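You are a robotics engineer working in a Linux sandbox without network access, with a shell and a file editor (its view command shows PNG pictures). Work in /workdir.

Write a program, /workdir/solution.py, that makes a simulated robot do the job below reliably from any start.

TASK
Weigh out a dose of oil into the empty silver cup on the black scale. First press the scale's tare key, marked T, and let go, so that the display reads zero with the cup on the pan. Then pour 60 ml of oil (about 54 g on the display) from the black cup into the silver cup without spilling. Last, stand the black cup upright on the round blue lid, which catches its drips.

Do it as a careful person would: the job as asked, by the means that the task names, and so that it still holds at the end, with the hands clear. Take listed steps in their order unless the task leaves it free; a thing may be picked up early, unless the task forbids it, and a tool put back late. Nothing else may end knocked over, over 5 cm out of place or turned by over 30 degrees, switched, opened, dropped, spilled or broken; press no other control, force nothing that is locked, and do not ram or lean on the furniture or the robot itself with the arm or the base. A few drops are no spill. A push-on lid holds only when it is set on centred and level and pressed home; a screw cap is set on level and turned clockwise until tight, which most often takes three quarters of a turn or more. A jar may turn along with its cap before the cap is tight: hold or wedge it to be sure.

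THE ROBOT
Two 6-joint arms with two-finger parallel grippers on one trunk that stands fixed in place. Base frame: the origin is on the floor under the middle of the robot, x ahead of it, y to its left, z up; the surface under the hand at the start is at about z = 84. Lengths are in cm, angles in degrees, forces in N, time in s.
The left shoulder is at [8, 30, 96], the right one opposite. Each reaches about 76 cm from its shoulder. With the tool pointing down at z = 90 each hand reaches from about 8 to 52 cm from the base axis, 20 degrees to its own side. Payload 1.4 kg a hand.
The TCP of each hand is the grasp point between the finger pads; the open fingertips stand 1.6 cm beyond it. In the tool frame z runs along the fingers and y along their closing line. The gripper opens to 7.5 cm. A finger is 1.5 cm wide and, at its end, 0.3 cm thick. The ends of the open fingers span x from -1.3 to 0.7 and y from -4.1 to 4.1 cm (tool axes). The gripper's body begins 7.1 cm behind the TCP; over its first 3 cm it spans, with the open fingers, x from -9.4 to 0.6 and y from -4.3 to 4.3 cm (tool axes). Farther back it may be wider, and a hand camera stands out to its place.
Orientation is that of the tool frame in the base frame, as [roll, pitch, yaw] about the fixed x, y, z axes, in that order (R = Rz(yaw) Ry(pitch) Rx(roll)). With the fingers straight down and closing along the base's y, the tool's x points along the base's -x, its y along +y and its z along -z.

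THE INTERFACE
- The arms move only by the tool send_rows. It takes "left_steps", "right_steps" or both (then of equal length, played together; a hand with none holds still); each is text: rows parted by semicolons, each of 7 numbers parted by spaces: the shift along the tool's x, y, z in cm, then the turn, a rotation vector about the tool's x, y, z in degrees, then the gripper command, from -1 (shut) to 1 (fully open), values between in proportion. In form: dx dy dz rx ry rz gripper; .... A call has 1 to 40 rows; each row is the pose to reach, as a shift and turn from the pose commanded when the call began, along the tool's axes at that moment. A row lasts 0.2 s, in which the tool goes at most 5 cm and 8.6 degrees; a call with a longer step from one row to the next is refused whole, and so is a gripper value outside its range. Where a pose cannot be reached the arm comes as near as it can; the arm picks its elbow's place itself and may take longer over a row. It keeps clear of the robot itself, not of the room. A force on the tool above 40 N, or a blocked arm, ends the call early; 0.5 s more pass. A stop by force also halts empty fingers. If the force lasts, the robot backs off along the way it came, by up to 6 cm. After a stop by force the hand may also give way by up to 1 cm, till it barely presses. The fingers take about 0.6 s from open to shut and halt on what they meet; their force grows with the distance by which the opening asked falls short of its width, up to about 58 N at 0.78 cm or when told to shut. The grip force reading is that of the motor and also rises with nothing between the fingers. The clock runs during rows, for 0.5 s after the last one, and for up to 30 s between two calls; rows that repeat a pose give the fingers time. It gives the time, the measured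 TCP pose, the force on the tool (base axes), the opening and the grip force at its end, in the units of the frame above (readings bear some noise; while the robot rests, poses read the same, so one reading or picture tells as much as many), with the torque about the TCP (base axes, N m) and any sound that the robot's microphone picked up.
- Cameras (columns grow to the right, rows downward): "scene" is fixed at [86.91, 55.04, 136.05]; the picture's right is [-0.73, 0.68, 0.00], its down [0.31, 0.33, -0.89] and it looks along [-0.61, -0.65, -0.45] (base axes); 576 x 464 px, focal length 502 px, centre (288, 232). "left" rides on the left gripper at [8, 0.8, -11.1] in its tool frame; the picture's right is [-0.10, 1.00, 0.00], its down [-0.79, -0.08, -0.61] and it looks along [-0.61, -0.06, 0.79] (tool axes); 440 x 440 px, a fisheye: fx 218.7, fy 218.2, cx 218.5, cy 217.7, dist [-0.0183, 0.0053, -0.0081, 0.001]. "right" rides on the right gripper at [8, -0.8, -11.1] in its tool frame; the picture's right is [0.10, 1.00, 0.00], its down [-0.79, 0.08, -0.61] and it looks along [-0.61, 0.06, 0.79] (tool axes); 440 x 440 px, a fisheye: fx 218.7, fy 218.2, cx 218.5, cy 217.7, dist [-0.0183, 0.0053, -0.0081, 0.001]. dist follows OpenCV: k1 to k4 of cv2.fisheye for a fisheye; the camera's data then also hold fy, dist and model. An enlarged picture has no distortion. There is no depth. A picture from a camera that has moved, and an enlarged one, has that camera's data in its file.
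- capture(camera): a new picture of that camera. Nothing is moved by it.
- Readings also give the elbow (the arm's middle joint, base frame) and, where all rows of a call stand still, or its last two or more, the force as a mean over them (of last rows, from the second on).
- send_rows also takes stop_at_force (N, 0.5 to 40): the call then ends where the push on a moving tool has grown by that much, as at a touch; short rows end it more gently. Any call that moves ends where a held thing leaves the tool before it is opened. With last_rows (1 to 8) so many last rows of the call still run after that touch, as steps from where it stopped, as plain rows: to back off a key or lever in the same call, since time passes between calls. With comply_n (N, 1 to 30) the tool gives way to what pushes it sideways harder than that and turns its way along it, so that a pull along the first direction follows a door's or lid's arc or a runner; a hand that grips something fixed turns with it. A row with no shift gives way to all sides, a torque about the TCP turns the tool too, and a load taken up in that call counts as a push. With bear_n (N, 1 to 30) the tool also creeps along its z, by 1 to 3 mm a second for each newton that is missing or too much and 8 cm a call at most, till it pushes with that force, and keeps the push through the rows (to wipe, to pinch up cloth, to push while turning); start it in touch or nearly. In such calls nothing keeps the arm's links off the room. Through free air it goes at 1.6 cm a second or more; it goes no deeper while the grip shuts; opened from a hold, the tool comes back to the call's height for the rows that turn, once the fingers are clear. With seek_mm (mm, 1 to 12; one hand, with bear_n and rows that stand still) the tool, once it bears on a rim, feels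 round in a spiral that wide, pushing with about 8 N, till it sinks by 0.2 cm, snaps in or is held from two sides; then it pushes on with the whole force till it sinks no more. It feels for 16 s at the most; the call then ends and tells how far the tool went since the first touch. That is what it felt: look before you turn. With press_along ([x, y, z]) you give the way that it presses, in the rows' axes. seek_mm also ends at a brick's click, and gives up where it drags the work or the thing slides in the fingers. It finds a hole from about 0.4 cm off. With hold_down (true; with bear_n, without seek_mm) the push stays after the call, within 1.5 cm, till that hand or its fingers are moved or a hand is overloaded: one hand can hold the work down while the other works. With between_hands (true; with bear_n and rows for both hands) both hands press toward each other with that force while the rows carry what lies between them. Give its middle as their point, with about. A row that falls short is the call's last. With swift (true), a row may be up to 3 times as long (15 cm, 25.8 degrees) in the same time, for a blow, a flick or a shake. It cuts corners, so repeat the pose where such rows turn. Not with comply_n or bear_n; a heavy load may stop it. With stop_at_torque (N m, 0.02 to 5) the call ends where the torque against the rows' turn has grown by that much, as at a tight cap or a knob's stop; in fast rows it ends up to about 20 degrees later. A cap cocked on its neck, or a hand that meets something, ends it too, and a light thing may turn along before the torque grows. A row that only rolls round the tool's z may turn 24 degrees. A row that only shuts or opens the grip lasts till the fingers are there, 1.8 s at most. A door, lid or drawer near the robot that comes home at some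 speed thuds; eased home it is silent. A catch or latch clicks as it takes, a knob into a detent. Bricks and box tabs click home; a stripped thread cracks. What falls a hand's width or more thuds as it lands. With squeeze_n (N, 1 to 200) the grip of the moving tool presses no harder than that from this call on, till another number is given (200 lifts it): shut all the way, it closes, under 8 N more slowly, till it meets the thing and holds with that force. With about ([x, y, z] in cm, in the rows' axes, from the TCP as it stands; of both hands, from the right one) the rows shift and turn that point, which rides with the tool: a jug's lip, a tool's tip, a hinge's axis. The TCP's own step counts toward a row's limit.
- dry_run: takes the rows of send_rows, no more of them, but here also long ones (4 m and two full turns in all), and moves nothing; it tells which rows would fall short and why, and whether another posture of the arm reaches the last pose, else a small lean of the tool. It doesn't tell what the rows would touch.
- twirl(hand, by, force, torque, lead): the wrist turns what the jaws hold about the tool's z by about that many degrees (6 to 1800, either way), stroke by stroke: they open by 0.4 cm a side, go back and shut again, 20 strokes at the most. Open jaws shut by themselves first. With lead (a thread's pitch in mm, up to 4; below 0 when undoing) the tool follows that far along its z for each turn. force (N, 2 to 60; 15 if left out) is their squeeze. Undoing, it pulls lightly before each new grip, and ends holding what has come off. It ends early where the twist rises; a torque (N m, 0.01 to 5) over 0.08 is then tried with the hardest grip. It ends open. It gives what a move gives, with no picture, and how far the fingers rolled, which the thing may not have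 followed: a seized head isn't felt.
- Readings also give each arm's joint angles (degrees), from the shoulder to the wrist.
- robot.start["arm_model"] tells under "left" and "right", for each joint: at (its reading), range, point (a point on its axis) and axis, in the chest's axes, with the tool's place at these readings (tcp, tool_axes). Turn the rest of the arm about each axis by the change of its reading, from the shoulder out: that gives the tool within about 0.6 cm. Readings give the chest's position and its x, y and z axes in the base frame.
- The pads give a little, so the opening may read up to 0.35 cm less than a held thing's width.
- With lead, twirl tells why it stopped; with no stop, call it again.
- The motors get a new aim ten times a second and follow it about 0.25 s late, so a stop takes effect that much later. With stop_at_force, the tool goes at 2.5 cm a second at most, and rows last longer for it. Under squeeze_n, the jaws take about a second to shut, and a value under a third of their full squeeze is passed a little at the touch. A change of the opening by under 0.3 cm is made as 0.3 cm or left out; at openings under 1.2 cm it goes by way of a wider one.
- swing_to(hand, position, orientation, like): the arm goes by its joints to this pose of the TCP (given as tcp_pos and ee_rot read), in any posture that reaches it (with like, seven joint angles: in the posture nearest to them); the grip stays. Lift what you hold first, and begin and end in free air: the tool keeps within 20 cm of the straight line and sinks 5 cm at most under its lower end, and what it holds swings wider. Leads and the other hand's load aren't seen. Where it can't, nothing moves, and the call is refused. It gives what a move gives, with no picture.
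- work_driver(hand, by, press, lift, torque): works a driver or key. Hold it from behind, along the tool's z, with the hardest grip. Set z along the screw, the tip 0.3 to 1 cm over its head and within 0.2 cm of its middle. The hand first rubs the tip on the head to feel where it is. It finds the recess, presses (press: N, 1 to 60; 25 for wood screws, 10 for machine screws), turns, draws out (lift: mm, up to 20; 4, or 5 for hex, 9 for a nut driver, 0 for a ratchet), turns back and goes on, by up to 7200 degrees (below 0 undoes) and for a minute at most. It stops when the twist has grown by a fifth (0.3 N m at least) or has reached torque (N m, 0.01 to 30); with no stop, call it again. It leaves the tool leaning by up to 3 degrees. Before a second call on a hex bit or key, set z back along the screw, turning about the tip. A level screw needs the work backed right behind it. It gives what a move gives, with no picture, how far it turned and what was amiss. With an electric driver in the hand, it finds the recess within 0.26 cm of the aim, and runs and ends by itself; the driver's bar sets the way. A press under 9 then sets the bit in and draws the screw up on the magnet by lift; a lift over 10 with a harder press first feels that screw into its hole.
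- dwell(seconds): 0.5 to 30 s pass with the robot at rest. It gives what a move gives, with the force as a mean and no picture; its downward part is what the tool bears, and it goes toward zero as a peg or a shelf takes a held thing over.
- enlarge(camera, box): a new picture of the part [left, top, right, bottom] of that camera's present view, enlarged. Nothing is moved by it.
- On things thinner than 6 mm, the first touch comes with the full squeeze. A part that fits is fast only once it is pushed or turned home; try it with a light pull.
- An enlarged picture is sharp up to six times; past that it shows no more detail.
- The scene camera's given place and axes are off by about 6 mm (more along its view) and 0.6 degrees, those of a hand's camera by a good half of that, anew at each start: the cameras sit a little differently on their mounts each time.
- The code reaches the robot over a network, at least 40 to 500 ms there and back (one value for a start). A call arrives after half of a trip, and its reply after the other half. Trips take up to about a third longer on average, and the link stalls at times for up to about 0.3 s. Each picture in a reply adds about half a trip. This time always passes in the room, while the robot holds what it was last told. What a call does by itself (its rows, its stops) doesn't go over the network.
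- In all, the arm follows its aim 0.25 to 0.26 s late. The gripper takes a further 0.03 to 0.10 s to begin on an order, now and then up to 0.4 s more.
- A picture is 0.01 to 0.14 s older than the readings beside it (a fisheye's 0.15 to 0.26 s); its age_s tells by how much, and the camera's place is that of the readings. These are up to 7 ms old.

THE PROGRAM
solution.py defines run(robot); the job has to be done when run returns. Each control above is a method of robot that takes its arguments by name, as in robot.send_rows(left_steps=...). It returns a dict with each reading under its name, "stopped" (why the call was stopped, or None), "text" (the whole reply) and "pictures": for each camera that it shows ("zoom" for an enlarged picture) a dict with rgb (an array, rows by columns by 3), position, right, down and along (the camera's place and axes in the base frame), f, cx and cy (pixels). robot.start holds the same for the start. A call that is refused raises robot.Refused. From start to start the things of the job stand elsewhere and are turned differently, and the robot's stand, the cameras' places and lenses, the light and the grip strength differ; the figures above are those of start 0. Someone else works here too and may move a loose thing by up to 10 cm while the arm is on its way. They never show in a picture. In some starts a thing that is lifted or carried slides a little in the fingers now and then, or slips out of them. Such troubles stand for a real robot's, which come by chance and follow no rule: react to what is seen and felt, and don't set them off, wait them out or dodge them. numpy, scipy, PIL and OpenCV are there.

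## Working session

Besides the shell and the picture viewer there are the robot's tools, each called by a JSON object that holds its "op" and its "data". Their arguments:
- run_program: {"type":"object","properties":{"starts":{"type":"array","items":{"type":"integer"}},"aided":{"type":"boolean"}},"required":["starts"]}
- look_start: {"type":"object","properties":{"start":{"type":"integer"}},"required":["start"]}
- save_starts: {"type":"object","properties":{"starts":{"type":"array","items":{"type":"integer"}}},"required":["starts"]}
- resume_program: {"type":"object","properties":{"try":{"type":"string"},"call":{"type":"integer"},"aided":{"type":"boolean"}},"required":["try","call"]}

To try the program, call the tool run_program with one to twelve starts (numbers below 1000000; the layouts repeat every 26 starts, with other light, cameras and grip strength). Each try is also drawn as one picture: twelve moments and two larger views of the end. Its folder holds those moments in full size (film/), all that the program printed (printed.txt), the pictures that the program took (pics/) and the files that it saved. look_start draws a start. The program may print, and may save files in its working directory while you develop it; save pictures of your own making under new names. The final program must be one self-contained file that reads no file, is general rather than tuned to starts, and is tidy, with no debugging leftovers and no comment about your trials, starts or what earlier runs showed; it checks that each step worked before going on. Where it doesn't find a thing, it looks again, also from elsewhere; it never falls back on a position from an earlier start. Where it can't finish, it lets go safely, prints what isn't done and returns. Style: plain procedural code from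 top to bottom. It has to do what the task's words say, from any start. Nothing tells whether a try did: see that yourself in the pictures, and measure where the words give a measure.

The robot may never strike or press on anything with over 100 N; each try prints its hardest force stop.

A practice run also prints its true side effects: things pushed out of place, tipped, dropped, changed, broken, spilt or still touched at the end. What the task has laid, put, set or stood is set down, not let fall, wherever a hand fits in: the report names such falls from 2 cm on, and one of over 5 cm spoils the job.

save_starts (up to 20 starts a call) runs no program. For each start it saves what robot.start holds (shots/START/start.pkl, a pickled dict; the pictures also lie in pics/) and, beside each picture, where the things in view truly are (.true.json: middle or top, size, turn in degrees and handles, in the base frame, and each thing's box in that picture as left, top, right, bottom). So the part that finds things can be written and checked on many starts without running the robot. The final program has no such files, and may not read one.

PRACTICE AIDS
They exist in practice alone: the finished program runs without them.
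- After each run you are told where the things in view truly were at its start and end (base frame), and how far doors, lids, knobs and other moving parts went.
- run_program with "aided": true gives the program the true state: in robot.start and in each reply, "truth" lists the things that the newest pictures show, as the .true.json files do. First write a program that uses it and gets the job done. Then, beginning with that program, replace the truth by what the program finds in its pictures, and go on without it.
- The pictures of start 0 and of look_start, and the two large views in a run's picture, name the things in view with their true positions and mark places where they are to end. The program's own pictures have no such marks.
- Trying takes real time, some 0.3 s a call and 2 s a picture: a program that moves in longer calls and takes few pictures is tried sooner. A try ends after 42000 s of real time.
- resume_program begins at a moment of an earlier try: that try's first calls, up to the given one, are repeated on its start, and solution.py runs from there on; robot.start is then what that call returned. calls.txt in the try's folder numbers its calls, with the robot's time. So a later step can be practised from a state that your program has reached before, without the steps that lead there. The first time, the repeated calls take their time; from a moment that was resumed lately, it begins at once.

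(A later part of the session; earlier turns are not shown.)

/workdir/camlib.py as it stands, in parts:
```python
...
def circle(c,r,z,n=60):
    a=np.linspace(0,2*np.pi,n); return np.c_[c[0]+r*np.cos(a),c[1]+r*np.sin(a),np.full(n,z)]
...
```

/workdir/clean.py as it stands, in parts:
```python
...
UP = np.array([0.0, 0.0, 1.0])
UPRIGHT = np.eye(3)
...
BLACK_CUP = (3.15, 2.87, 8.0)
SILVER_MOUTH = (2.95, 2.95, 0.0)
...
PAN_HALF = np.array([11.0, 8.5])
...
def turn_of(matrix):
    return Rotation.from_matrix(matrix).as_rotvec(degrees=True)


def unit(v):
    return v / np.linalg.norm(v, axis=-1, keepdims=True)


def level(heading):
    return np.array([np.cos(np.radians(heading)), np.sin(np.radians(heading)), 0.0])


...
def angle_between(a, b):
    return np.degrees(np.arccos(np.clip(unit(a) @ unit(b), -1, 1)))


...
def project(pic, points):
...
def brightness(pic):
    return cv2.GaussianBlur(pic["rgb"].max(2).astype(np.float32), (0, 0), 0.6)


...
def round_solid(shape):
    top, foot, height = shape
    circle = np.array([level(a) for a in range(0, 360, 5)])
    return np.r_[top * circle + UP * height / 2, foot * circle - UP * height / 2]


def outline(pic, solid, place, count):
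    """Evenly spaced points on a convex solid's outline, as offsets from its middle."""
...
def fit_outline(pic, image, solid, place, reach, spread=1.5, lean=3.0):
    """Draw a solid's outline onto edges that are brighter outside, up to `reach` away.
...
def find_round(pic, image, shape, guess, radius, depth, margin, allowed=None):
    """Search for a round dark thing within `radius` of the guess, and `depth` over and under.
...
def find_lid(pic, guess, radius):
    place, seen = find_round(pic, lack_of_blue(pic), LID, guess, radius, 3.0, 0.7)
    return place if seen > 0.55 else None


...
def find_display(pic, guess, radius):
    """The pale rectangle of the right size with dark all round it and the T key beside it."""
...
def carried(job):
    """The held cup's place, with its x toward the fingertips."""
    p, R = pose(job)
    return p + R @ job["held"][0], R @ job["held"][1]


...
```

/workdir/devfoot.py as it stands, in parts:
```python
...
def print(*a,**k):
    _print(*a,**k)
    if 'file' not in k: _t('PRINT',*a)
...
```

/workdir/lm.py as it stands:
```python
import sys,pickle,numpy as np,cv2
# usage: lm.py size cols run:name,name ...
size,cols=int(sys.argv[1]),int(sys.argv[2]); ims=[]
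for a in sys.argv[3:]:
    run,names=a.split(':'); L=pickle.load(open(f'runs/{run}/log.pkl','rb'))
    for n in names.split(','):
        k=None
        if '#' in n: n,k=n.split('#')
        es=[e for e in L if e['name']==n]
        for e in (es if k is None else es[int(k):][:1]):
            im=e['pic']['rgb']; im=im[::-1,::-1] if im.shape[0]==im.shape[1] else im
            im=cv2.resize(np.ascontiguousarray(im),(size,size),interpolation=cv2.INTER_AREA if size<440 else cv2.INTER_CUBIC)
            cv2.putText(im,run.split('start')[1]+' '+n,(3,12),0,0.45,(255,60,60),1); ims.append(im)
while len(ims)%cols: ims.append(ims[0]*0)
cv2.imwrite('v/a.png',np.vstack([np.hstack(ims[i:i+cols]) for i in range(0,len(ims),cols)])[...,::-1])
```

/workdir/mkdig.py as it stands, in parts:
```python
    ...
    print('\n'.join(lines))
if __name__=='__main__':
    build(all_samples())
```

```bash
cd /workdir && grep -E "HOLD|follow|find mouth|track" runs/012_start1/trace.txt | cut -c1-100 | head -50; awk '$1>8 && $1<24' runs/012_start2/trace.txt | grep -v pic | cut -c1-260
```

```text
   6.5   find mouth r 9 seen 1.00 54.0 -12.9 90.5 | d 2.4 0.3 -0.3 | lean -1.0 3.1 -0.0
  38.3   HOLD -0.15 -0.00 1.99 | 0.0 -0.4 0.2
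  38.3   follow 0.7 seen 0.75 d -0.04 -0.25 0.26 | -0.1 0.9 -0.1
  38.3   HOLD -0.14 0.25 1.72 | -0.0 0.5 0.0
  42.0   follow 0.7 seen 0.73 d -0.01 -0.06 -0.01 | 0.0 0.2 -0.1
  45.6   follow 0.7 seen 0.66 d 0.02 -0.01 0.02 | -0.1 0.1 -0.1
  52.5   follow 0.7 seen 0.74 d 0.02 0.08 0.02 | -0.1 0.2 -0.1
  52.5   find mouth r 4 seen 1.00 54.4 -13.4 91.7 | d 0.4 -0.5 1.1 | lean -3.6 4.6 -0.0
  55.2   follow 0.7 seen 0.74 d 0.03 0.09 0.05 | -0.1 0.2 -0.1
  55.2   find mouth r 4 seen 1.00 54.4 -13.2 91.5 | d 0.0 0.2 -0.2 | lean -3.8 4.8 -0.0
  67.5   follow 0.7 seen 0.66 d 0.05 0.08 0.08 | 0.0 -0.2 0.0
  67.5   track seen 0.69 54.2 -13.3 91.4
  69.1   follow 0.7 seen 0.63 d 0.03 0.09 0.07 | 0.1 -0.2 0.0
  69.1   track seen 0.70 54.2 -13.2 91.4
  70.8   follow 0.7 seen 0.60 d -0.00 0.09 0.06 | -0.1 0.3 -0.0
  70.8   track seen 0.54 54.2 -13.2 91.4
  72.5   follow 0.7 seen 0.54 d 0.01 0.06 0.08 | -0.2 0.4 -0.0
  72.5   track seen 0.57 54.3 -13.1 91.4
  74.2   follow 0.7 seen 0.53 d 0.02 0.07 0.08 | -0.1 0.2 0.0
  74.2   track seen 0.56 54.3 -13.1 91.4
  76.0   follow 0.7 seen 0.50 d -0.02 0.09 0.06 | -0.2 0.2 -0.0
  76.0   track seen 0.57 54.3 -13.0 91.4
  77.7   follow 0.7 seen 0.47 d 0.02 0.06 0.03 | -0.2 0.3 -0.0
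  77.7   track seen 0.47 54.4 -12.9 91.4
  79.5   follow 0.7 seen 0.46 d -0.03 0.09 0.07 | -0.1 0.4 -0.0
  79.5   track seen 0.44 54.4 -12.9 91.5
  81.2   follow 0.7 seen 0.45 d 0.02 0.09 0.08 | -0.1 0.4 0.0
  81.2   track seen 0.43 54.5 -12.9 91.5
  82.9   follow 0.7 seen 0.48 d -0.01 0.07 0.07 | -0.2 0.5 -0.0
  82.9   track seen 0.43 54.5 -12.8 91.4
  84.7   follow 0.7 seen 0.49 d 0.00 0.09 0.08 | -0.2 0.6 -0.1
  84.7   track seen 0.41 54.5 -12.8 91.4
  86.4   follow 0.7 seen 0.50 d 0.01 0.06 0.07 | -0.2 0.6 -0.0
  86.4   track seen 0.38 54.5 -12.7 91.4
  88.1   follow 0.7 seen 0.50 d 0.03 0.08 0.09 | -0.1 0.5 -0.1
  88.1   track seen 0.35 54.5 -12.7 91.4
  98.3   follow 0.7 seen 0.53 d 0.00 0.07 0.10 | -0.1 0.6 -0.1
  98.3   track seen 0.36 54.5 -12.7 91.4
 108.5   follow 0.7 seen 0.56 d 0.01 0.08 0.06 | -0.0 0.3 0.0
 108.5   track seen 0.34 54.5 -12.6 91.4
 118.6   follow 0.7 seen 0.60 d 0.02 0.11 0.07 | -0.1 0.2 -0.0
 118.6   track seen 0.31 54.6 -12.6 91.4
 125.1   follow 0.7 seen 0.62 d -0.00 0.10 0.08 | -0.0 -0.0 -0.1
 125.1   track seen 0.30 54.6 -12.6 91.4
 133.2   follow 0.7 seen 0.63 d 0.00 0.10 0.10 | -0.1 -0.2 -0.1
 133.2   track seen 0.29 54.6 -12.6 91.4
 136.2   follow 0.7 seen 0.63 d -0.00 0.10 0.10 | -0.1 -0.0 -0.1
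 136.2   track seen 0.29 54.6 -12.6 91.4
 139.2   follow 0.7 seen 0.64 d 0.00 0.08 0.10 | -0.0 0.1 -0.1
 139.2   track seen 0.29 54.6 -12.6 91.4
  10.6 move r 48.9 -18.2 93.6 | err -0.07 0.25 0.28 | -0.4 -0.2 -0.0 | sag -0.2 0.0 0.3 | F -7 -1 -2 | w 0.0 settle<approach<tare
  11.6 move r 48.9 -18.2 93.6 | err 0.10 0.08 0.24 | -0.1 -0.3 -0.3 | sag -0.1 0.1 0.5 | F -3 -0 -0 | w 0.0 settle<approach<tare
  12.5 move r 48.9 -18.2 93.6 | err 0.14 0.03 0.16 | -0.1 -0.4 -0.1 | sag 0.0 0.1 0.7 | F 0 1 2 | w 0.0 settle<approach<tare
  12.5   find display 49.8 -11.8 84.8 | 0.7 -0.1 -1.0
  14.0 move r 49.1 -17.5 89.1 | err 0.19 -0.28 0.03 | 0.3 0.2 -0.4 | sag 0.2 -0.2 0.7 | F 1 -0 1 | w 0.0 settle<approach<tare
  15.0 move r 49.1 -17.5 89.1 | err -0.16 0.01 -0.42 | 0.0 0.5 0.4 | sag 0.0 -0.1 0.3 | F 3 -0 1 | w 0.0 settle<approach<tare
  15.9 move r 49.1 -17.5 89.1 | err -0.14 -0.01 -0.20 | 0.0 0.6 0.3 | sag -0.1 -0.2 0.0 | F -5 -2 -1 | w 0.0 settle<approach<tare
  15.9   find display 48.0 -13.9 87.4 | 0.9 10.4 -0.3
  15.9   TEXT ['right hand out of reach, approached as far as the arm can: row 14 (row 14: joint 4 at its end (1 is at the shoulder); short by 1.0 cm and 0.0 degrees)']
  19.4 move r 47.0 -18.1 104.0 | err 0.31 0.11 -2.04 | 0.3 -0.9 0.2 | sag 0.2 -0.0 -2.0 | F -10 -4 -5 | w 0.0 rise<approach<tare
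  20.9 move r 48.7 -19.7 96.0 | err 0.05 0.32 -0.70 | -0.1 0.8 -0.0 | sag 0.3 0.3 -2.7 | F 7 2 2 | w 0.0 settle<approach<tare
  22.1 move r 48.7 -19.7 96.0 | err -0.01 -0.01 -0.04 | -0.1 0.1 -0.1 | sag 0.3 0.3 -2.7 | F 6 2 2 | w 0.0 settle<approach<tare
  22.1   find display 49.7 -12.0 85.0 | -0.3 0.4 -1.5
  23.8 move r 49.0 -17.6 89.3 | err 0.17 -0.33 1.26 | 0.4 -1.4 -0.2 | sag 0.4 -0.1 -1.5 | F -4 -1 0 | w 0.0 settle<approach<tare
```

```bash
cd /workdir && awk '$1>155' runs/012_start40/trace.txt | grep -vE "pic|follow" | cut -c1-210
```

```text
 155.7 move l 34.0 30.0 106.0 | err 0.19 -0.24 -0.32 | -0.5 0.8 -1.1 | sag 0.2 -0.2 -0.6 | F 2 -0 0 | w 6.09 park<pour
 160.3 move r 59.2 2.7 98.6 | err -0.46 -0.17 0.61 | -0.1 -0.6 -1.0 | sag -0.4 0.0 -1.2 | F -6 -4 -3 | w 6.08 settle<approach<stand_on_lid
 161.5 move r 59.2 2.7 98.6 | err -0.11 0.05 0.04 | -0.2 -0.2 0.0 | sag -0.5 0.1 -1.2 | F -6 -3 -2 | w 6.08 settle<approach<stand_on_lid
 161.5   find lid r 4 seen 1.00 65.4 9.0 83.6 | d -0.4 2.2 1.0 | lean -0.6 2.0 -0.2
 164.2 move r 64.6 7.8 92.6 | err 0.11 -0.24 -0.04 | -0.5 -0.2 0.2 | sag -0.4 -0.2 -1.2 | F -8 -5 -1 | w 6.08 settle<approach<stand_on_lid
 165.2 move r 64.6 7.8 92.6 | err 0.15 0.00 0.07 | 0.0 -0.3 0.1 | sag -0.2 -0.2 -1.1 | F -8 -6 -2 | w 6.08 settle<approach<stand_on_lid
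 165.2   HOLD 0.32 -0.31 1.86 | 0.0 -6.3 0.5
 165.2   find lid r 4 seen 0.79 65.1 9.7 84.0 | d -0.3 0.7 0.4 | lean -0.2 2.4 -0.2
 165.2   TEXT ['right hand out of reach, approached as far as the arm can: row 3 (row 3: the arm is stretched; short by 0.5 cm and 1.0 degrees)']
 166.5 move r 65.0 9.0 91.4 | err -0.02 -0.59 0.60 | 0.7 -1.0 -0.4 | sag -0.3 -0.8 -0.5 | F -1 -1 0 | w 6.08 settle<set_down<stand_on_lid
 166.5   TEXT ['right hand out of reach, approached as far as the arm can: row 2 (row 2: the arm is stretched; short by 0.6 cm and 1.0 degrees)']
 167.5 move r 65.0 9.0 91.4 | err -0.22 -0.40 -0.75 | 0.2 -0.1 -0.1 | sag -0.5 -1.2 -1.3 | F -4 -3 -2 | w 6.08 settle<set_down<stand_on_lid
 167.5   TEXT ['right hand out of reach, approached as far as the arm can: row 2 (row 2: the arm is stretched; short by 0.6 cm and 0.0 degrees)']
 168.5 move r 65.0 9.0 91.4 | err -0.23 -0.25 0.97 | 0.9 -1.2 -0.1 | sag -0.7 -1.4 -0.3 | F -6 -4 -1 | w 6.08 settle<set_down<stand_on_lid
 169.4 send 64.42 8.57 89.77 | sag -1.1 -1.6 -2.5 | -1.3 1.2 -0.5 | F 3 3 -3 | w 6.08 ([85.8, 93.9], 0) set_down<stand_on_lid
 170.4 send 64.79 8.85 90.66 | sag -0.7 -1.3 -1.1 | -0.0 -0.6 -0.4 | F 2 0 -0 | w 6.08 ([85.2, 93.3], 1) set_down<stand_on_lid
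 171.6 send 64.76 8.85 90.61 | sag -0.7 -1.3 -0.6 | 0.3 -1.2 -0.4 | F -13 -8 -1 | w 6.08 ([85.2, 93.4], 1) set_down<stand_on_lid
 173.6 send 64.77 8.85 90.69 | sag -0.7 -1.3 -0.5 | 0.4 -1.3 -0.4 | F -4 -3 -2 | w 7.48 ([85.2, 93.2], 0) set_fingers<set_down<stand_on_lid
 177.7 move r 58.2 4.3 104.0 | err 0.12 0.20 -0.35 | 0.5 -0.8 0.1 | sag -0.6 -1.1 -0.9 | F 5 3 1 | w 7.48 rise<set_down<stand_on_lid
 180.5 move r 37.0 -14.0 111.0 | err -0.67 0.16 -1.01 | -0.1 0.6 0.6 | sag -1.3 -1.0 -1.9 | F 0 0 -2 | w 7.48 survey<stand_on_lid
 180.5   find lid r 30.0 seen 0.83 65.7 6.3 82.7 | d 17.7 6.3 -1.9 | lean -3.6 3.7 -0.0
 180.5   find cup r 30.0 seen 1.00 65.9 6.3 86.6 | d 17.9 6.3 -1.4 | lean -0.6 -0.6 0.3
 180.5 PRINT Done.
```

```bash
cd /workdir && cat > t5.py <<'E'
import pickle,sys,glob
exec(open('clean.py').read())
for d in sorted(glob.glob('runs/012*')):
    L=pickle.load(open(d+'/log.pkl','rb')); print(d); n=0
    for e in L:
        pic=e['pic']
        if not(e['held'] and e['who'].startswith(('look<locate','look<tilt_to'))): continue
        t={x['name']:x for x in e['truth']}
        if 'oil cup' not in t: continue
        job={'reading':e['read'],'held':e['held']}; cup=carried(job); off=cup[0]-t['drip cup']['centre']
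        n+=1
        if n not in(1,2,3,10,16): continue
        mt=np.array(t['oil cup']['centre'])+[0,0,3.5]; sc=np.array(t['counting scale']['centre'])
        image=brightness(pic)
        cv2.fillConvexPoly(image,np.int32(project(pic,cup[0]+outline(pic,1.06*round_solid(BLACK_CUP),cup,40))),0)
        m,seen=find_round(pic,image,SILVER_MOUTH,mt+off,2,1.2,0.22)
        lid=find_lid(pic,sc+[7,21,-0.3]+off,4); dis=find_display(pic,sc+[-8.6,0,0.9]+off,8)
        sight=unit(m[0]-pic['position']); err=m[0]-mt-off
        print('  %s tilt %d/%.0f'%(e['name'],t['drip cup']['tilt'],angle_between(cup[1][:,2],UP)),'off',np.round(off,1),'mouth err',np.round(err,1),'along %.1f seen %.2f'%(err@sight,seen),np.round(turn_of(m[1])[:2]),'lid',lid and np.round(turn_of(lid[1])[:2]),'disp',dis and np.round(turn_of(dis[1])))
E
python3 t5.py; python3 lm.py 440 3 012_start2:2 012_start1:14,34
```

```text
runs/012_start1
  14 tilt 6/0 off [-0.1 -1.  -1.5] mouth err [-0.4 -0.4  0.4] along -0.2 seen 1.00 [-4.  5.] lid [-3.  3.] disp None
  15 tilt 6/0 off [-0.1 -0.9 -1.6] mouth err [-0.3 -0.3  0.2] along -0.2 seen 0.97 [-4.  5.] lid None disp None
  21 tilt 26/25 off [-0.8 -0.7 -1.2] mouth err [-0.4 -0.2  0.3] along -0.4 seen 0.74 [-3.  4.] lid [-1.  2.] disp None
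  35 tilt 42/42 off [-0.9 -0.4 -1. ] mouth err [ 0.8 -0.6 -0.4] along 1.0 seen 0.44 [-3.  2.] lid [-3.  3.] disp None
  52 tilt 57/56 off [-1.  -0.1 -0.7] mouth err [ 0.5 -0.4 -0.2] along 0.6 seen 0.34 [-2.  1.] lid [-3.  3.] disp [-2.  1.  3.]
runs/012_start2
  16 tilt 1/0 off [ 0.3  0.1 -0. ] mouth err [-0.2  0.1 -0.1] along -0.1 seen 1.00 [2. 1.] lid [ 2. -1.] disp None
  17 tilt 1/0 off [ 0.3 -0.1 -0. ] mouth err [ 0.3 -0.2 -0.1] along 0.4 seen 0.83 [2. 1.] lid [ 1. -1.] disp None
  23 tilt 27/27 off [ 0.4  0.2 -0.1] mouth err [-0.1 -0.  -0. ] along -0.0 seen 0.72 [0. 1.] lid [ 1. -1.] disp None
  37 tilt 43/44 off [ 0.3  0.2 -0.2] mouth err [-0.7  0.4  0.6] along -1.0 seen 0.56 [1. 3.] lid [-0.  1.] disp None
  54 tilt 59/59 off [ 0.3  0.3 -0.2] mouth err [ 0.4 -0.3 -0.5] along 0.7 seen 0.38 [-0.  1.] lid [-1.  1.] disp [-0.  1. -2.]
runs/012_start3
  14 tilt 3/0 off [-0.7  0.5  1.2] mouth err [ 0.3  0.4 -0.2] along 0.0 seen 1.00 [ 3. -1.] lid None disp None
  15 tilt 3/0 off [-0.8  0.5  1.2] mouth err [ 0.5  0.1 -0.3] along 0.5 seen 0.86 [ 2. -1.] lid [ 2. -2.] disp None
  21 tilt 27/27 off [-0.4  0.3  1.4] mouth err [0.2 0.4 0.1] along 0.0 seen 0.71 [ 1. -2.] lid [ 2. -4.] disp None
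  35 tilt 44/44 off [-0.3  0.2  1.4] mouth err [-0.6  0.7  0.5] along -0.9 seen 0.53 [ 1. -1.] lid [ 0. -3.] disp [-0. -1.  1.]
  53 tilt 59/59 off [-0.4  0.1  1.3] mouth err [ 0.5  0.1 -0.4] along 0.6 seen 0.45 [-1. -0.] lid [-0. -3.] disp [-1. -1.  1.]
runs/012_start4
  14 tilt 1/0 off [-0.4 -0.5  0.3] mouth err [-0.3 -0.  -0. ] along -0.2 seen 1.00 [2. 1.] lid [ 1. -1.] disp None
  15 tilt 1/0 off [-0.4 -0.6  0.3] mouth err [ 0.2 -0.3 -0.1] along 0.3 seen 0.82 [1. 1.] lid [0. 0.] disp None
  21 tilt 26/26 off [-0.3 -0.5  0.1] mouth err [-0.1 -0.1 -0. ] along -0.1 seen 0.72 [0. 1.] lid [-1.  0.] disp None
  35 tilt 44/44 off [-0.3 -0.4  0.1] mouth err [ 0.5 -0.5 -0.7] along 0.9 seen 0.53 [-1.  0.] lid [-1.  1.] disp None
  53 tilt 58/59 off [-0.3 -0.3 -0. ] mouth err [ 0.9 -0.7 -1.1] along 1.4 seen 0.36 [0. 0.] lid [-1.  1.] disp [-1.  1. -2.]
runs/012_start40
  15 tilt 6/0 off [ 0.6 -0.1 -0.4] mouth err [-0.6 -0.   0. ] along -0.5 seen 1.00 [1. 2.] lid [ 2. -1.] disp None
  16 tilt 1/0 off [ 0.5  0.1 -0.3] mouth err [-0.3 -0.3 -0.1] along -0.1 seen 0.81 [1. 1.] lid [ 0. -0.] disp None
  22 tilt 25/26 off [ 0.6  0.2 -0.3] mouth err [-0.3 -0.3 -0.2] along 0.0 seen 0.71 [-1.  2.] lid [-0.  1.] disp None
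  36 tilt 42/44 off [ 0.6  0.4 -0.3] mouth err [ 0.1 -0.5 -0.6] along 0.5 seen 0.55 [-1.  1.] lid [-1.  2.] disp None
  48 tilt 57/58 off [ 0.6  0.4 -0.3] mouth err [ 0.2 -0.3 -0.5] along 0.5 seen 0.33 [-1.  0.] lid [-2.  3.] disp [-1.  2. -3.]
runs/012_start5
  14 tilt 6/0 off [-0.6  0.7  1.3] mouth err [ 0.1  0.8 -0.4] along -0.1 seen 1.00 [ 5. -2.] lid [ 4. -3.] disp None
  15 tilt 6/0 off [-0.4  0.6  1.3] mouth err [ 0.3  0.2 -0.4] along 0.3 seen 0.82 [ 5. -2.] lid [ 4. -3.] disp None
  21 tilt 27/28 off [-0.   0.4  1.4] mouth err [0.3 0.3 0. ] along 0.1 seen 0.69 [ 2. -2.] lid [ 2. -3.] disp None
  35 tilt 44/45 off [0.  0.3 1.4] mouth err [ 0.3  0.  -0.3] along 0.4 seen 0.61 [ 1. -2.] lid [ 2. -2.] disp None
  52 tilt 59/59 off [-0.   0.1  1.2] mouth err [ 0.5 -0.  -0.6] along 0.8 seen 0.48 [-0. -1.] lid [ 1. -3.] disp [ 0.  0. -1.]
```

View /workdir/v/a.png

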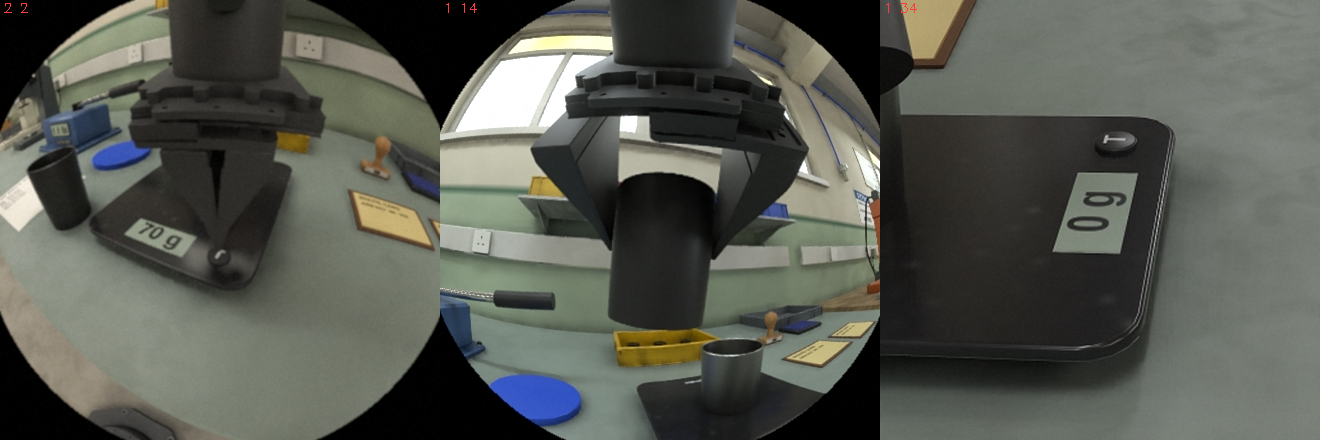

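```bash
cd /workdir && cat > t6.py <<'E'
import pickle,sys,glob
exec(open('clean.py').read())
def scale_solid(rr=2.0,drop=1.0,grow=0.0):
    c=np.array([level(a) for a in np.arange(2.5,360,5)])
    top=np.sign(c)*[*(PAN_HALF+grow-rr),0]+rr*c
    return np.r_[top,top-UP*drop]
data=[]
for d in sorted(glob.glob('runs/012*'))+['runs/011_start21','runs/010_start0']:
    L=pickle.load(open(d+'/log.pkl','rb')); n=0
    for e in L:
        if not(e['held'] and e['who'].startswith(('look<locate','look<tilt_to'))): continue
        t={x['name']:x for x in e['truth']}
        if 'oil cup' not in t or np.linalg.norm(np.subtract(t['oil cup']['centre'],t['drip cup']['centre'])[:2])>11: continue
        n+=1
        if n in(2,3,7,10,13,17): data.append((d,n,e,t))
def one(e,t,solid,draw=False):
    pic=e['pic']; job={'reading':e['read'],'held':e['held']}; cup=carried(job); off=cup[0]-t['drip cup']['centre']
    mt=np.array(t['oil cup']['centre'])+[0,0,3.5]; sc=np.array(t['counting scale']['centre'])+[0,0,0.9]
    image=brightness(pic)
    cv2.fillConvexPoly(image,np.int32(project(pic,cup[0]+outline(pic,1.06*round_solid(BLACK_CUP),cup,40))),0)
    pl,seen=fit_outline(pic,image,solid,(sc+off,UPRIGHT),1.5)
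    pl,seen=fit_outline(pic,image,solid,pl,0.5)
    m=pl[0]+pl[1]@(mt-sc)
    err=(m-cup[0])@pl[1]-(mt-t['drip cup']['centre'])
    im=None
    if draw:
        im=pic['rgb'].copy()
        for u in project(pic,pl[0]+outline(pic,solid,pl,60)): cv2.circle(im,(int(round(u[0])),int(round(u[1]))),1,(255,0,0),-1)
        for u in project(pic,m+2.95*np.array([level(a) for a in range(0,360,20)])@pl[1].T): cv2.circle(im,(int(round(u[0])),int(round(u[1]))),0,(0,255,0),-1)
    return err,seen,pl,im
if __name__=='__main__':
    for rr,drop,grow in [(2,0.6,0),(2,1.2,0),(2,1.8,0),(2,1.2,-0.2),(1.5,1.2,0),(2.5,1.2,0)]:
        R=[one(e,t,scale_solid(rr,drop,grow)) for d,n,e,t in data if n>=7]
        E=np.array([r[0] for r in R]); print(rr,drop,grow,'mean',np.round(E.mean(0),2),'sd',np.round(E.std(0),2),'seen %.2f min %.2f'%(np.mean([r[1] for r in R]),min(r[1] for r in R)))
    ims=[one(e,t,scale_solid(2,1.2),True)[3][::-1,::-1][180:] for d,n,e,t in data[:6]]
    cv2.imwrite('v/a.png',np.vstack([np.hstack(ims[:3]),np.hstack(ims[3:])])[...,::-1])
E
python3 t6.py
```

```text
2 0.6 0 mean [ 1.05  0.14 -0.21] sd [1.77 0.35 0.25] seen 0.40 min 0.30
2 1.2 0 mean [ 0.88  0.13 -0.22] sd [1.7  0.35 0.23] seen 0.40 min 0.33
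2 1.8 0 mean [ 0.75  0.15 -0.22] sd [1.62 0.35 0.26] seen 0.40 min 0.30
2 1.2 -0.2 mean [0.77 0.26 0.2 ] sd [1.77 0.32 0.21] seen 0.40 min 0.33
1.5 1.2 0 mean [ 0.56  0.12 -0.22] sd [1.81 0.33 0.2 ] seen 0.38 min 0.31
2.5 1.2 0 mean [ 0.94  0.18 -0.22] sd [1.68 0.36 0.23] seen 0.40 min 0.33
```

View /workdir/v/a.png

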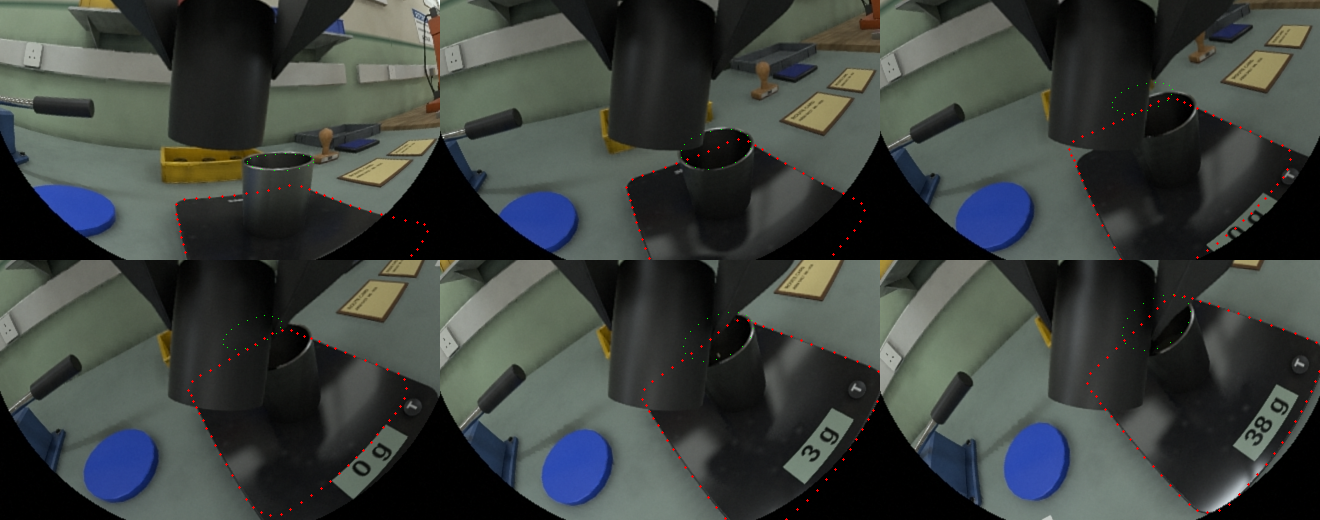

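```bash
cd /workdir; ls; wc -l src/*; cat build.sh; cat src/a_head.py src/c_geom.py
```

```text
__pycache__
base.py
build.sh
cal.py
camlib.py
clean.py
core.py
devfoot.py
ex1.py
ex2.py
ex3.py
ex4.py
ex5.py
inkv.py
kin.py
labels.json
lm.py
mkdig.py
mont.py
ocr0.py
pics
reach.py
rep.py
runs
shots
solution.py
src
start0
t1.py
t2.py
t3.py
t4.py
t5.py
t6.py
tv.py
v
vis0.py
   44 src/a_head.py
   17 src/b_digits.py
   54 src/c_geom.py
  193 src/d_vision.py
   33 src/e_read.py
  220 src/f_motion.py
  221 src/g_task.py
  782 total
#!/bin/bash
cd /workdir
cat src/a_head.py src/b_digits.py src/c_geom.py src/d_vision.py src/e_read.py src/f_motion.py src/g_task.py > clean.py
if [ "$1" = dev ]; then cat clean.py devfoot.py | sed "s/EXTRA_FLAG/${2:-0}/" > solution.py; else cp clean.py solution.py; fi
python3 -c "import ast;ast.parse(open('solution.py').read())" && wc -l solution.py
"""Tare the scale, pour 54 g of oil into the silver cup, stand the black cup on the blue lid.

The right hand does the work and steers by its own camera; the left camera reads the
display during the pour. Lengths are in cm, angles in degrees. A place is a pair of a
position and a rotation matrix in the base frame, as the arm that looked at it reads it.
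"""
import cv2
import numpy as np
from scipy.spatial.transform import Rotation

UP = np.array([0.0, 0.0, 1.0])
UPRIGHT = np.eye(3)
BENCH = 84.0
DOSE = 54                                  # grams

# The things: radius at the top, radius at the foot, height.
BLACK_CUP = (3.15, 2.87, 8.0)
SILVER_MOUTH = (2.95, 2.95, 0.0)
LID = (5.8, 5.8, 1.2)
SILVER_HEIGHT = 7.0

# The scale, from the middle of its display: x away from the reader, y to the reader's left.
DISPLAY = (2.55, 6.2)
PAN_HEIGHT = 1.8
PAN_MIDDLE = np.array([8.6, 0.0, 0.0])
PAN_HALF = np.array([11.0, 8.5])
KEY = np.array([0.0, -5.5, 0.3])

# The right arm and its hold on the black cup.
ARM_AXIS = np.array([6.0, -30.0])
FINGERTIP = np.array([-0.3, 0.0, 1.6])     # in the tool frame
GRIP_PITCH = 24                            # flat for reach, yet the camera clears the bench
GRIP_POINT = np.array([-0.2, 0.0, 2.0])    # the TCP from the cup's middle
GRIP_REACH = 72.3                          # from the arm's axis, at that pitch
POUR_YAW = -35                             # the hand's heading from the arm's line
POUR_SIDE = -45                            # the oil leaves here, clear of the finger

START_TILT = 25                            # no oil runs yet

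# Where the hands look from.
CLEAR_HEIGHT = 104.0
WORK_AREA, WORK_RADIUS = (48.0, 0.0), 30.0
VIEWPOINTS = [(37, -14, 20, 66), (42, -2, 35, 55), (30, -20, 35, 80), (42, -24, 5, 66)]
WATCH_POINTS = [((-4, 28, 19), -80, 55), ((-9, 25, 21), -68, 60)]

# ---------------------------------------------------------------- geometry

def turn(vector):
    return Rotation.from_rotvec(vector, degrees=True).as_matrix()


def turn_of(matrix):
    return Rotation.from_matrix(matrix).as_rotvec(degrees=True)


def unit(v):
    return v / np.linalg.norm(v, axis=-1, keepdims=True)


def level(heading):
    return np.array([np.cos(np.radians(heading)), np.sin(np.radians(heading)), 0.0])


def heading_of(v):
    return np.degrees(np.arctan2(v[..., 1], v[..., 0]))


def arm_heading(p):
    return heading_of(p[:2] - ARM_AXIS)


def arm_distance(p):
    return np.linalg.norm(p[:2] - ARM_AXIS)


def angle_between(a, b):
    return np.degrees(np.arccos(np.clip(unit(a) @ unit(b), -1, 1)))


def axes_about(z, ahead):
    """Axes with this z, and x as near to `ahead` as can be."""
    y = unit(np.cross(z, ahead))
    return np.c_[np.cross(y, z), y, z]


def tool_axes(heading, pitch):
    """Fingers along the heading, `pitch` below level, and closing level."""
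    z = level(heading) * np.cos(np.radians(pitch)) - UP * np.sin(np.radians(pitch))
    y = level(heading + 90)
    return np.c_[np.cross(y, z), y, z]


def gap_to_scale(display, points):
    """Level distance of points from the scale's outline, below zero over the scale."""
    p, R = display
    beyond = np.abs((points - p) @ R - PAN_MIDDLE)[..., :2] - PAN_HALF
    return np.linalg.norm(np.maximum(beyond, 0), axis=-1) + np.minimum(beyond.max(-1), 0)
```

```bash
cd /workdir; cat src/d_vision.py src/e_read.py
```

```text
# ---------------------------------------------------------------- pictures

def project(pic, points):
    c = (points - pic["position"]) @ np.array([pic["right"], pic["down"], pic["along"]]).T
    if "dist" in pic:
        side = np.hypot(c[..., 0], c[..., 1]) + 1e-9
        angle = np.minimum(np.arctan2(side, c[..., 2]), 1.5)
        gain = angle * np.polyval([*pic["dist"][::-1], 1], angle**2) / side
    else:
        gain = 1 / np.maximum(c[..., 2], 0.1)
    return np.stack([pic["cx"] + pic["f"] * gain * c[..., 0],
                     pic["cy"] + pic.get("fy", pic["f"]) * gain * c[..., 1]], -1)


def in_view(pic, pixels):
    """Inside the frame and, for a fisheye, inside its lit circle."""
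    inside = (pixels.min(-1) > 3) & (pixels.max(-1) < min(pic["rgb"].shape[:2]) - 4)
    if "dist" in pic:
        inside &= np.linalg.norm(pixels - [pic["cx"], pic["cy"]], axis=-1) < 1.04 * pic["f"]
    return inside


def sample(image, pixels):
    return cv2.remap(image, pixels.astype(np.float32), None, cv2.INTER_LINEAR,
                     borderMode=cv2.BORDER_REPLICATE)


def brightness(pic):
    return cv2.GaussianBlur(pic["rgb"].max(2).astype(np.float32), (0, 0), 0.6)


def lack_of_blue(pic):
    rgb = cv2.GaussianBlur(pic["rgb"].astype(np.float32), (0, 0), 0.8)
    blue = (rgb[..., 2] - rgb[..., :2].max(2)) / (rgb[..., 2] + 15)
    return 150 - 130 * np.clip((blue - 0.1) / 0.5, 0, 1)


def top_view(pic, image, place, xs, ys):
    """The plane of a place as seen from straight above, rows along xs, columns along ys."""
    x, y = np.meshgrid(xs, ys, indexing="ij")
    return sample(image, project(pic, place[0] + np.stack([x, y, 0 * x], -1) @ place[1].T))


def round_solid(shape):
    top, foot, height = shape
    circle = np.array([level(a) for a in range(0, 360, 5)])
    return np.r_[top * circle + UP * height / 2, foot * circle - UP * height / 2]


def outline(pic, solid, place, count):
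    """Evenly spaced points on a convex solid's outline, as offsets from its middle."""
    p, R = place
    points = solid @ R.T
    sight = points + p - pic["position"]
    along = unit(p - pic["position"])
    flat = sight @ np.linalg.svd(along[None])[2][1:].T / (sight @ along)[:, None]
    hull = cv2.convexHull(flat.astype(np.float32), returnPoints=False).ravel()
    hull = np.append(hull, hull[0])
    length = np.r_[0, np.cumsum(np.linalg.norm(np.diff(flat[hull], axis=0), axis=1))]
    at = np.linspace(0, length[-1], count, endpoint=False)
    return np.stack([np.interp(at, length, points[hull, k]) for k in range(3)], 1)


def outward_normals(pixels):
    tangent = np.roll(pixels, 1, -2) - np.roll(pixels, -1, -2) + 1e-9
    normals = unit(tangent) @ [[0, 1], [-1, 0]]
    spokes = pixels - pixels.mean(-2, keepdims=True)
    return normals * np.sign(np.sum(normals * spokes, (-1, -2), keepdims=True))


def fit_outline(pic, image, solid, place, reach, spread=1.5, lean=3.0):
    """Draw a solid's outline onto edges that are brighter outside, up to `reach` away.

    `spread` and `lean` tell how well the place is known already. Returns the better place
    and the share of the outline that then lies on such an edge.
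    """
    p, R = place
    prior = np.repeat([spread, lean], 3) ** -2.0
    pixel = np.linalg.norm(pic["position"] - p) / pic["f"]
    for span in np.geomspace(max(reach / pixel, 3), 2, 6):
        points = outline(pic, solid, (p, R), 120)
        pixels = project(pic, p + points)
        normals = outward_normals(pixels)
        steps = np.arange(-np.ceil(span) - 1, np.ceil(span) + 1.1, 0.25)
        profile = sample(image, pixels[:, None] + normals[:, None] * steps[:, None])
        rise, steps, rows = profile[:, 8:] - profile[:, :-8], steps[4:-4], np.arange(120)
        best = np.argmax(rise / np.sqrt(profile[:, :-8] + 20) * np.exp(-(steps / span)**2 / 3), 1)
        best = np.where(np.abs(steps - steps[best, None]) <= 1, rise, -np.inf).argmax(1)
        gaps = steps[best]
        strength = np.clip(rise[rows, best] / 10 - 0.5, 0, 1)
        strength *= (np.abs(gaps) < span) & in_view(pic, pixels)
        nudges = [*np.eye(3), *(np.cross(np.radians(e), points) for e in np.eye(3))]
        slopes = np.stack([np.sum((project(pic, p + points + 0.01 * n) - pixels) * normals, 1)
                           for n in nudges], 1) / 0.01
        drift = np.r_[p - place[0], turn_of(R @ place[1].T)]
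        step = np.zeros(6)
        for width in np.geomspace(span, max(span / 4, 0.8), 6):
            weighted = slopes.T * strength / (1 + ((gaps - slopes @ step) / width)**2)**2 / 2
            step = np.linalg.solve(weighted @ slopes + np.diag(prior),
                                   weighted @ gaps - prior * drift)
        p, R = p + step[:3], turn(step[3:]) @ R
    return (p, R), np.mean(strength * (np.abs(gaps - slopes @ step) < 1.25))


def find_round(pic, image, shape, guess, radius, depth, margin, allowed=None):
    """Search for a round dark thing within `radius` of the guess, and `depth` over and under.

    `margin` is how far from the outline its inside and outside are compared.
    Returns its place and the share of its outline that was seen.
    """
    solid = round_solid(shape)
    points = outline(pic, solid, (guess, UPRIGHT), 36)
    across = np.arange(-radius, radius + 0.01, max(margin, radius / 36))
    spots = np.stack(np.meshgrid(across, across, np.linspace(-depth, depth, 7)), -1).reshape(-1, 3)
    spots = guess + spots[np.linalg.norm(spots[:, :2], axis=1) <= radius]
    spots = spots[in_view(pic, project(pic, spots))]
    if allowed:
        spots = spots[allowed(spots)]
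    if not len(spots):
        return None, 0.0
    sight = spots - pic["position"]
    swing = heading_of(sight) - heading_of(guess - pic["position"])
    pixels = project(pic, spots[:, None] + points @ turn(np.outer(-swing, UP)))
    normals = outward_normals(pixels) * (margin * pic["f"] / np.linalg.norm(sight, axis=1))[:, None, None]
    inner = sample(image, pixels - 1.5 * normals)
    outer = np.max([sample(image, pixels + k * normals) for k in (0.0, 0.5, 1.0)], 0)
    contrast = np.clip((outer - inner) / (outer + inner + 20), -0.1, 0.3)
    score = np.mean(contrast * in_view(pic, pixels), 1)
    fits = []
    for _ in range(3):
        spot = spots[score.argmax()]
        fits.append(fit_outline(pic, image, solid, (spot, UPRIGHT), 2.5 * margin))
        score[np.linalg.norm(spots - spot, axis=1) < 4 * margin] = -1
    return max(fits, key=lambda fit: fit[1])


def find_black_cup(pic, display, guess, radius):
    place, seen = find_round(pic, brightness(pic), BLACK_CUP, guess, radius, 3.0, 0.5,
                             lambda spots: gap_to_scale(display, spots) > -1.5)
    return place if seen > 0.6 else None


def find_silver_mouth(pic, guess, radius, depth=2.4):
    place, seen = find_round(pic, brightness(pic), SILVER_MOUTH, guess, radius, depth, 0.22)
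    return place if seen > 0.5 else None


def find_lid(pic, guess, radius):
    place, seen = find_round(pic, lack_of_blue(pic), LID, guess, radius, 3.0, 0.7)
    return place if seen > 0.55 else None


def fit_display(pic, place, reach):
    corners = np.array([[-1, -1, 0], [-1, 1, 0], [1, 1, 0], [1, -1, 0]]) * [*DISPLAY, 0] / 2
    place, seen = fit_outline(pic, 255 - brightness(pic), corners, place, reach)
    return place if seen > 0.7 else None


def find_display(pic, guess, radius):
    """The pale rectangle of the right size with dark all round it and the T key beside it."""
    across = np.arange(-radius, radius, 0.125)
    image = brightness(pic)
    top = top_view(pic, image, (guess, UPRIGHT), across, across)
    found = []
    for threshold in range(60, 235, 12):
        bright = cv2.morphologyEx(np.uint8(top > threshold), cv2.MORPH_OPEN, np.ones((2, 2)))
        for contour in cv2.findContours(bright, cv2.RETR_LIST, cv2.CHAIN_APPROX_SIMPLE)[0]:
            (column, row), sides, angle = cv2.minAreaRect(contour)
            size = np.sort(sides) * 0.125 / DISPLAY
            filled = cv2.contourArea(cv2.convexHull(contour)) / max(sides[0] * sides[1], 1)
            if size.min() < 0.7 or size.max() > 1.4 or filled < 0.8:
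                continue
            heading = (-angle if sides[0] > sides[1] else 90 - angle) + 90
            R = turn(UP * (heading % 180 - 90))
            p = guess + [0.125 * row - radius, 0.125 * column - radius, 0]
            p = pic["position"] + (p - pic["position"]) / size.mean()
            around = top_view(pic, image, (p, R), np.linspace(-2, 2, 9), np.linspace(-4, 4, 17))
            rim = np.median(np.r_[around[0], around[-1], around[:, 0], around[:, -1]])
            found.append((rim / np.percentile(around[2:-2, 3:-3], 75), (p, R)))
    for darkness, place in sorted(found, key=lambda entry: entry[0])[:8]:
        place = fit_display(pic, place, 0.7) if darkness < 0.75 else None
        if place and shows_key(pic, image, place):
            return place
    return None


def shows_key(pic, image, display):
    """Whether the white T stands out at the key's place."""
    across = np.linspace(-0.8, 0.8, 17)
    patch = top_view(pic, image, (display[0] + display[1] @ KEY, display[1]), across, across)
    return patch[3:-3, 3:-3].max() > 1.2 * np.percentile(patch, 25) + 8



def display_ink(pic, display):
    """The display's face at 20 pixels to the cm: 0 where it is pale, 1 where it is dark."""
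    grey = pic["rgb"].astype(np.float32).mean(2)
    face = top_view(pic, grey, display, np.linspace(1.15, -0.8, 40), np.linspace(2.8, -2.8, 113))
    face = cv2.GaussianBlur(face, (0, 0), 1.0)
    ink = 1 - face / np.maximum(cv2.morphologyEx(face, cv2.MORPH_CLOSE, np.ones((31, 31))), 1)
    return np.clip(ink / max(np.percentile(ink, 96), 0.1), 0, 1).astype(np.float32)


def digit_cells(ink):
    """The digits' cells from left to right, counted back from the unit at the text's end."""
    inked = np.flatnonzero(np.sum(ink[4:36] > 0.5, 0) > 2)
    if not len(inked):
        return []
    count = round((inked[-1] - inked[0] - 36) / DIGIT_PITCH)
    middles = [inked[-1] - 51 - DIGIT_PITCH * k for k in reversed(range(count))]
    padded = np.pad(ink, ((4, 2), (17, 0)))
    return [padded[:, middle:middle + 35] for middle in middles if middle >= 0]


def read_digits(pic, display):
    """The number on the display, or None where it cannot be read for sure."""
    shades = np.float32([[SHADES.index(sign) for sign in line[1:-1]] for line in DIGITS.split("\n")[1:]])
    patterns = [cv2.resize(part, None, fx=3, fy=3) for part in np.hsplit(shades, 10)]
    text = ""
    for cell in digit_cells(display_ink(pic, display)):
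        scores = [cv2.matchTemplate(cell, pattern, cv2.TM_CCOEFF_NORMED).max() for pattern in patterns]
        if max(scores) < 0.8:
            return None
        text += str(np.argmax(scores))
    return int(text) if text else None
```

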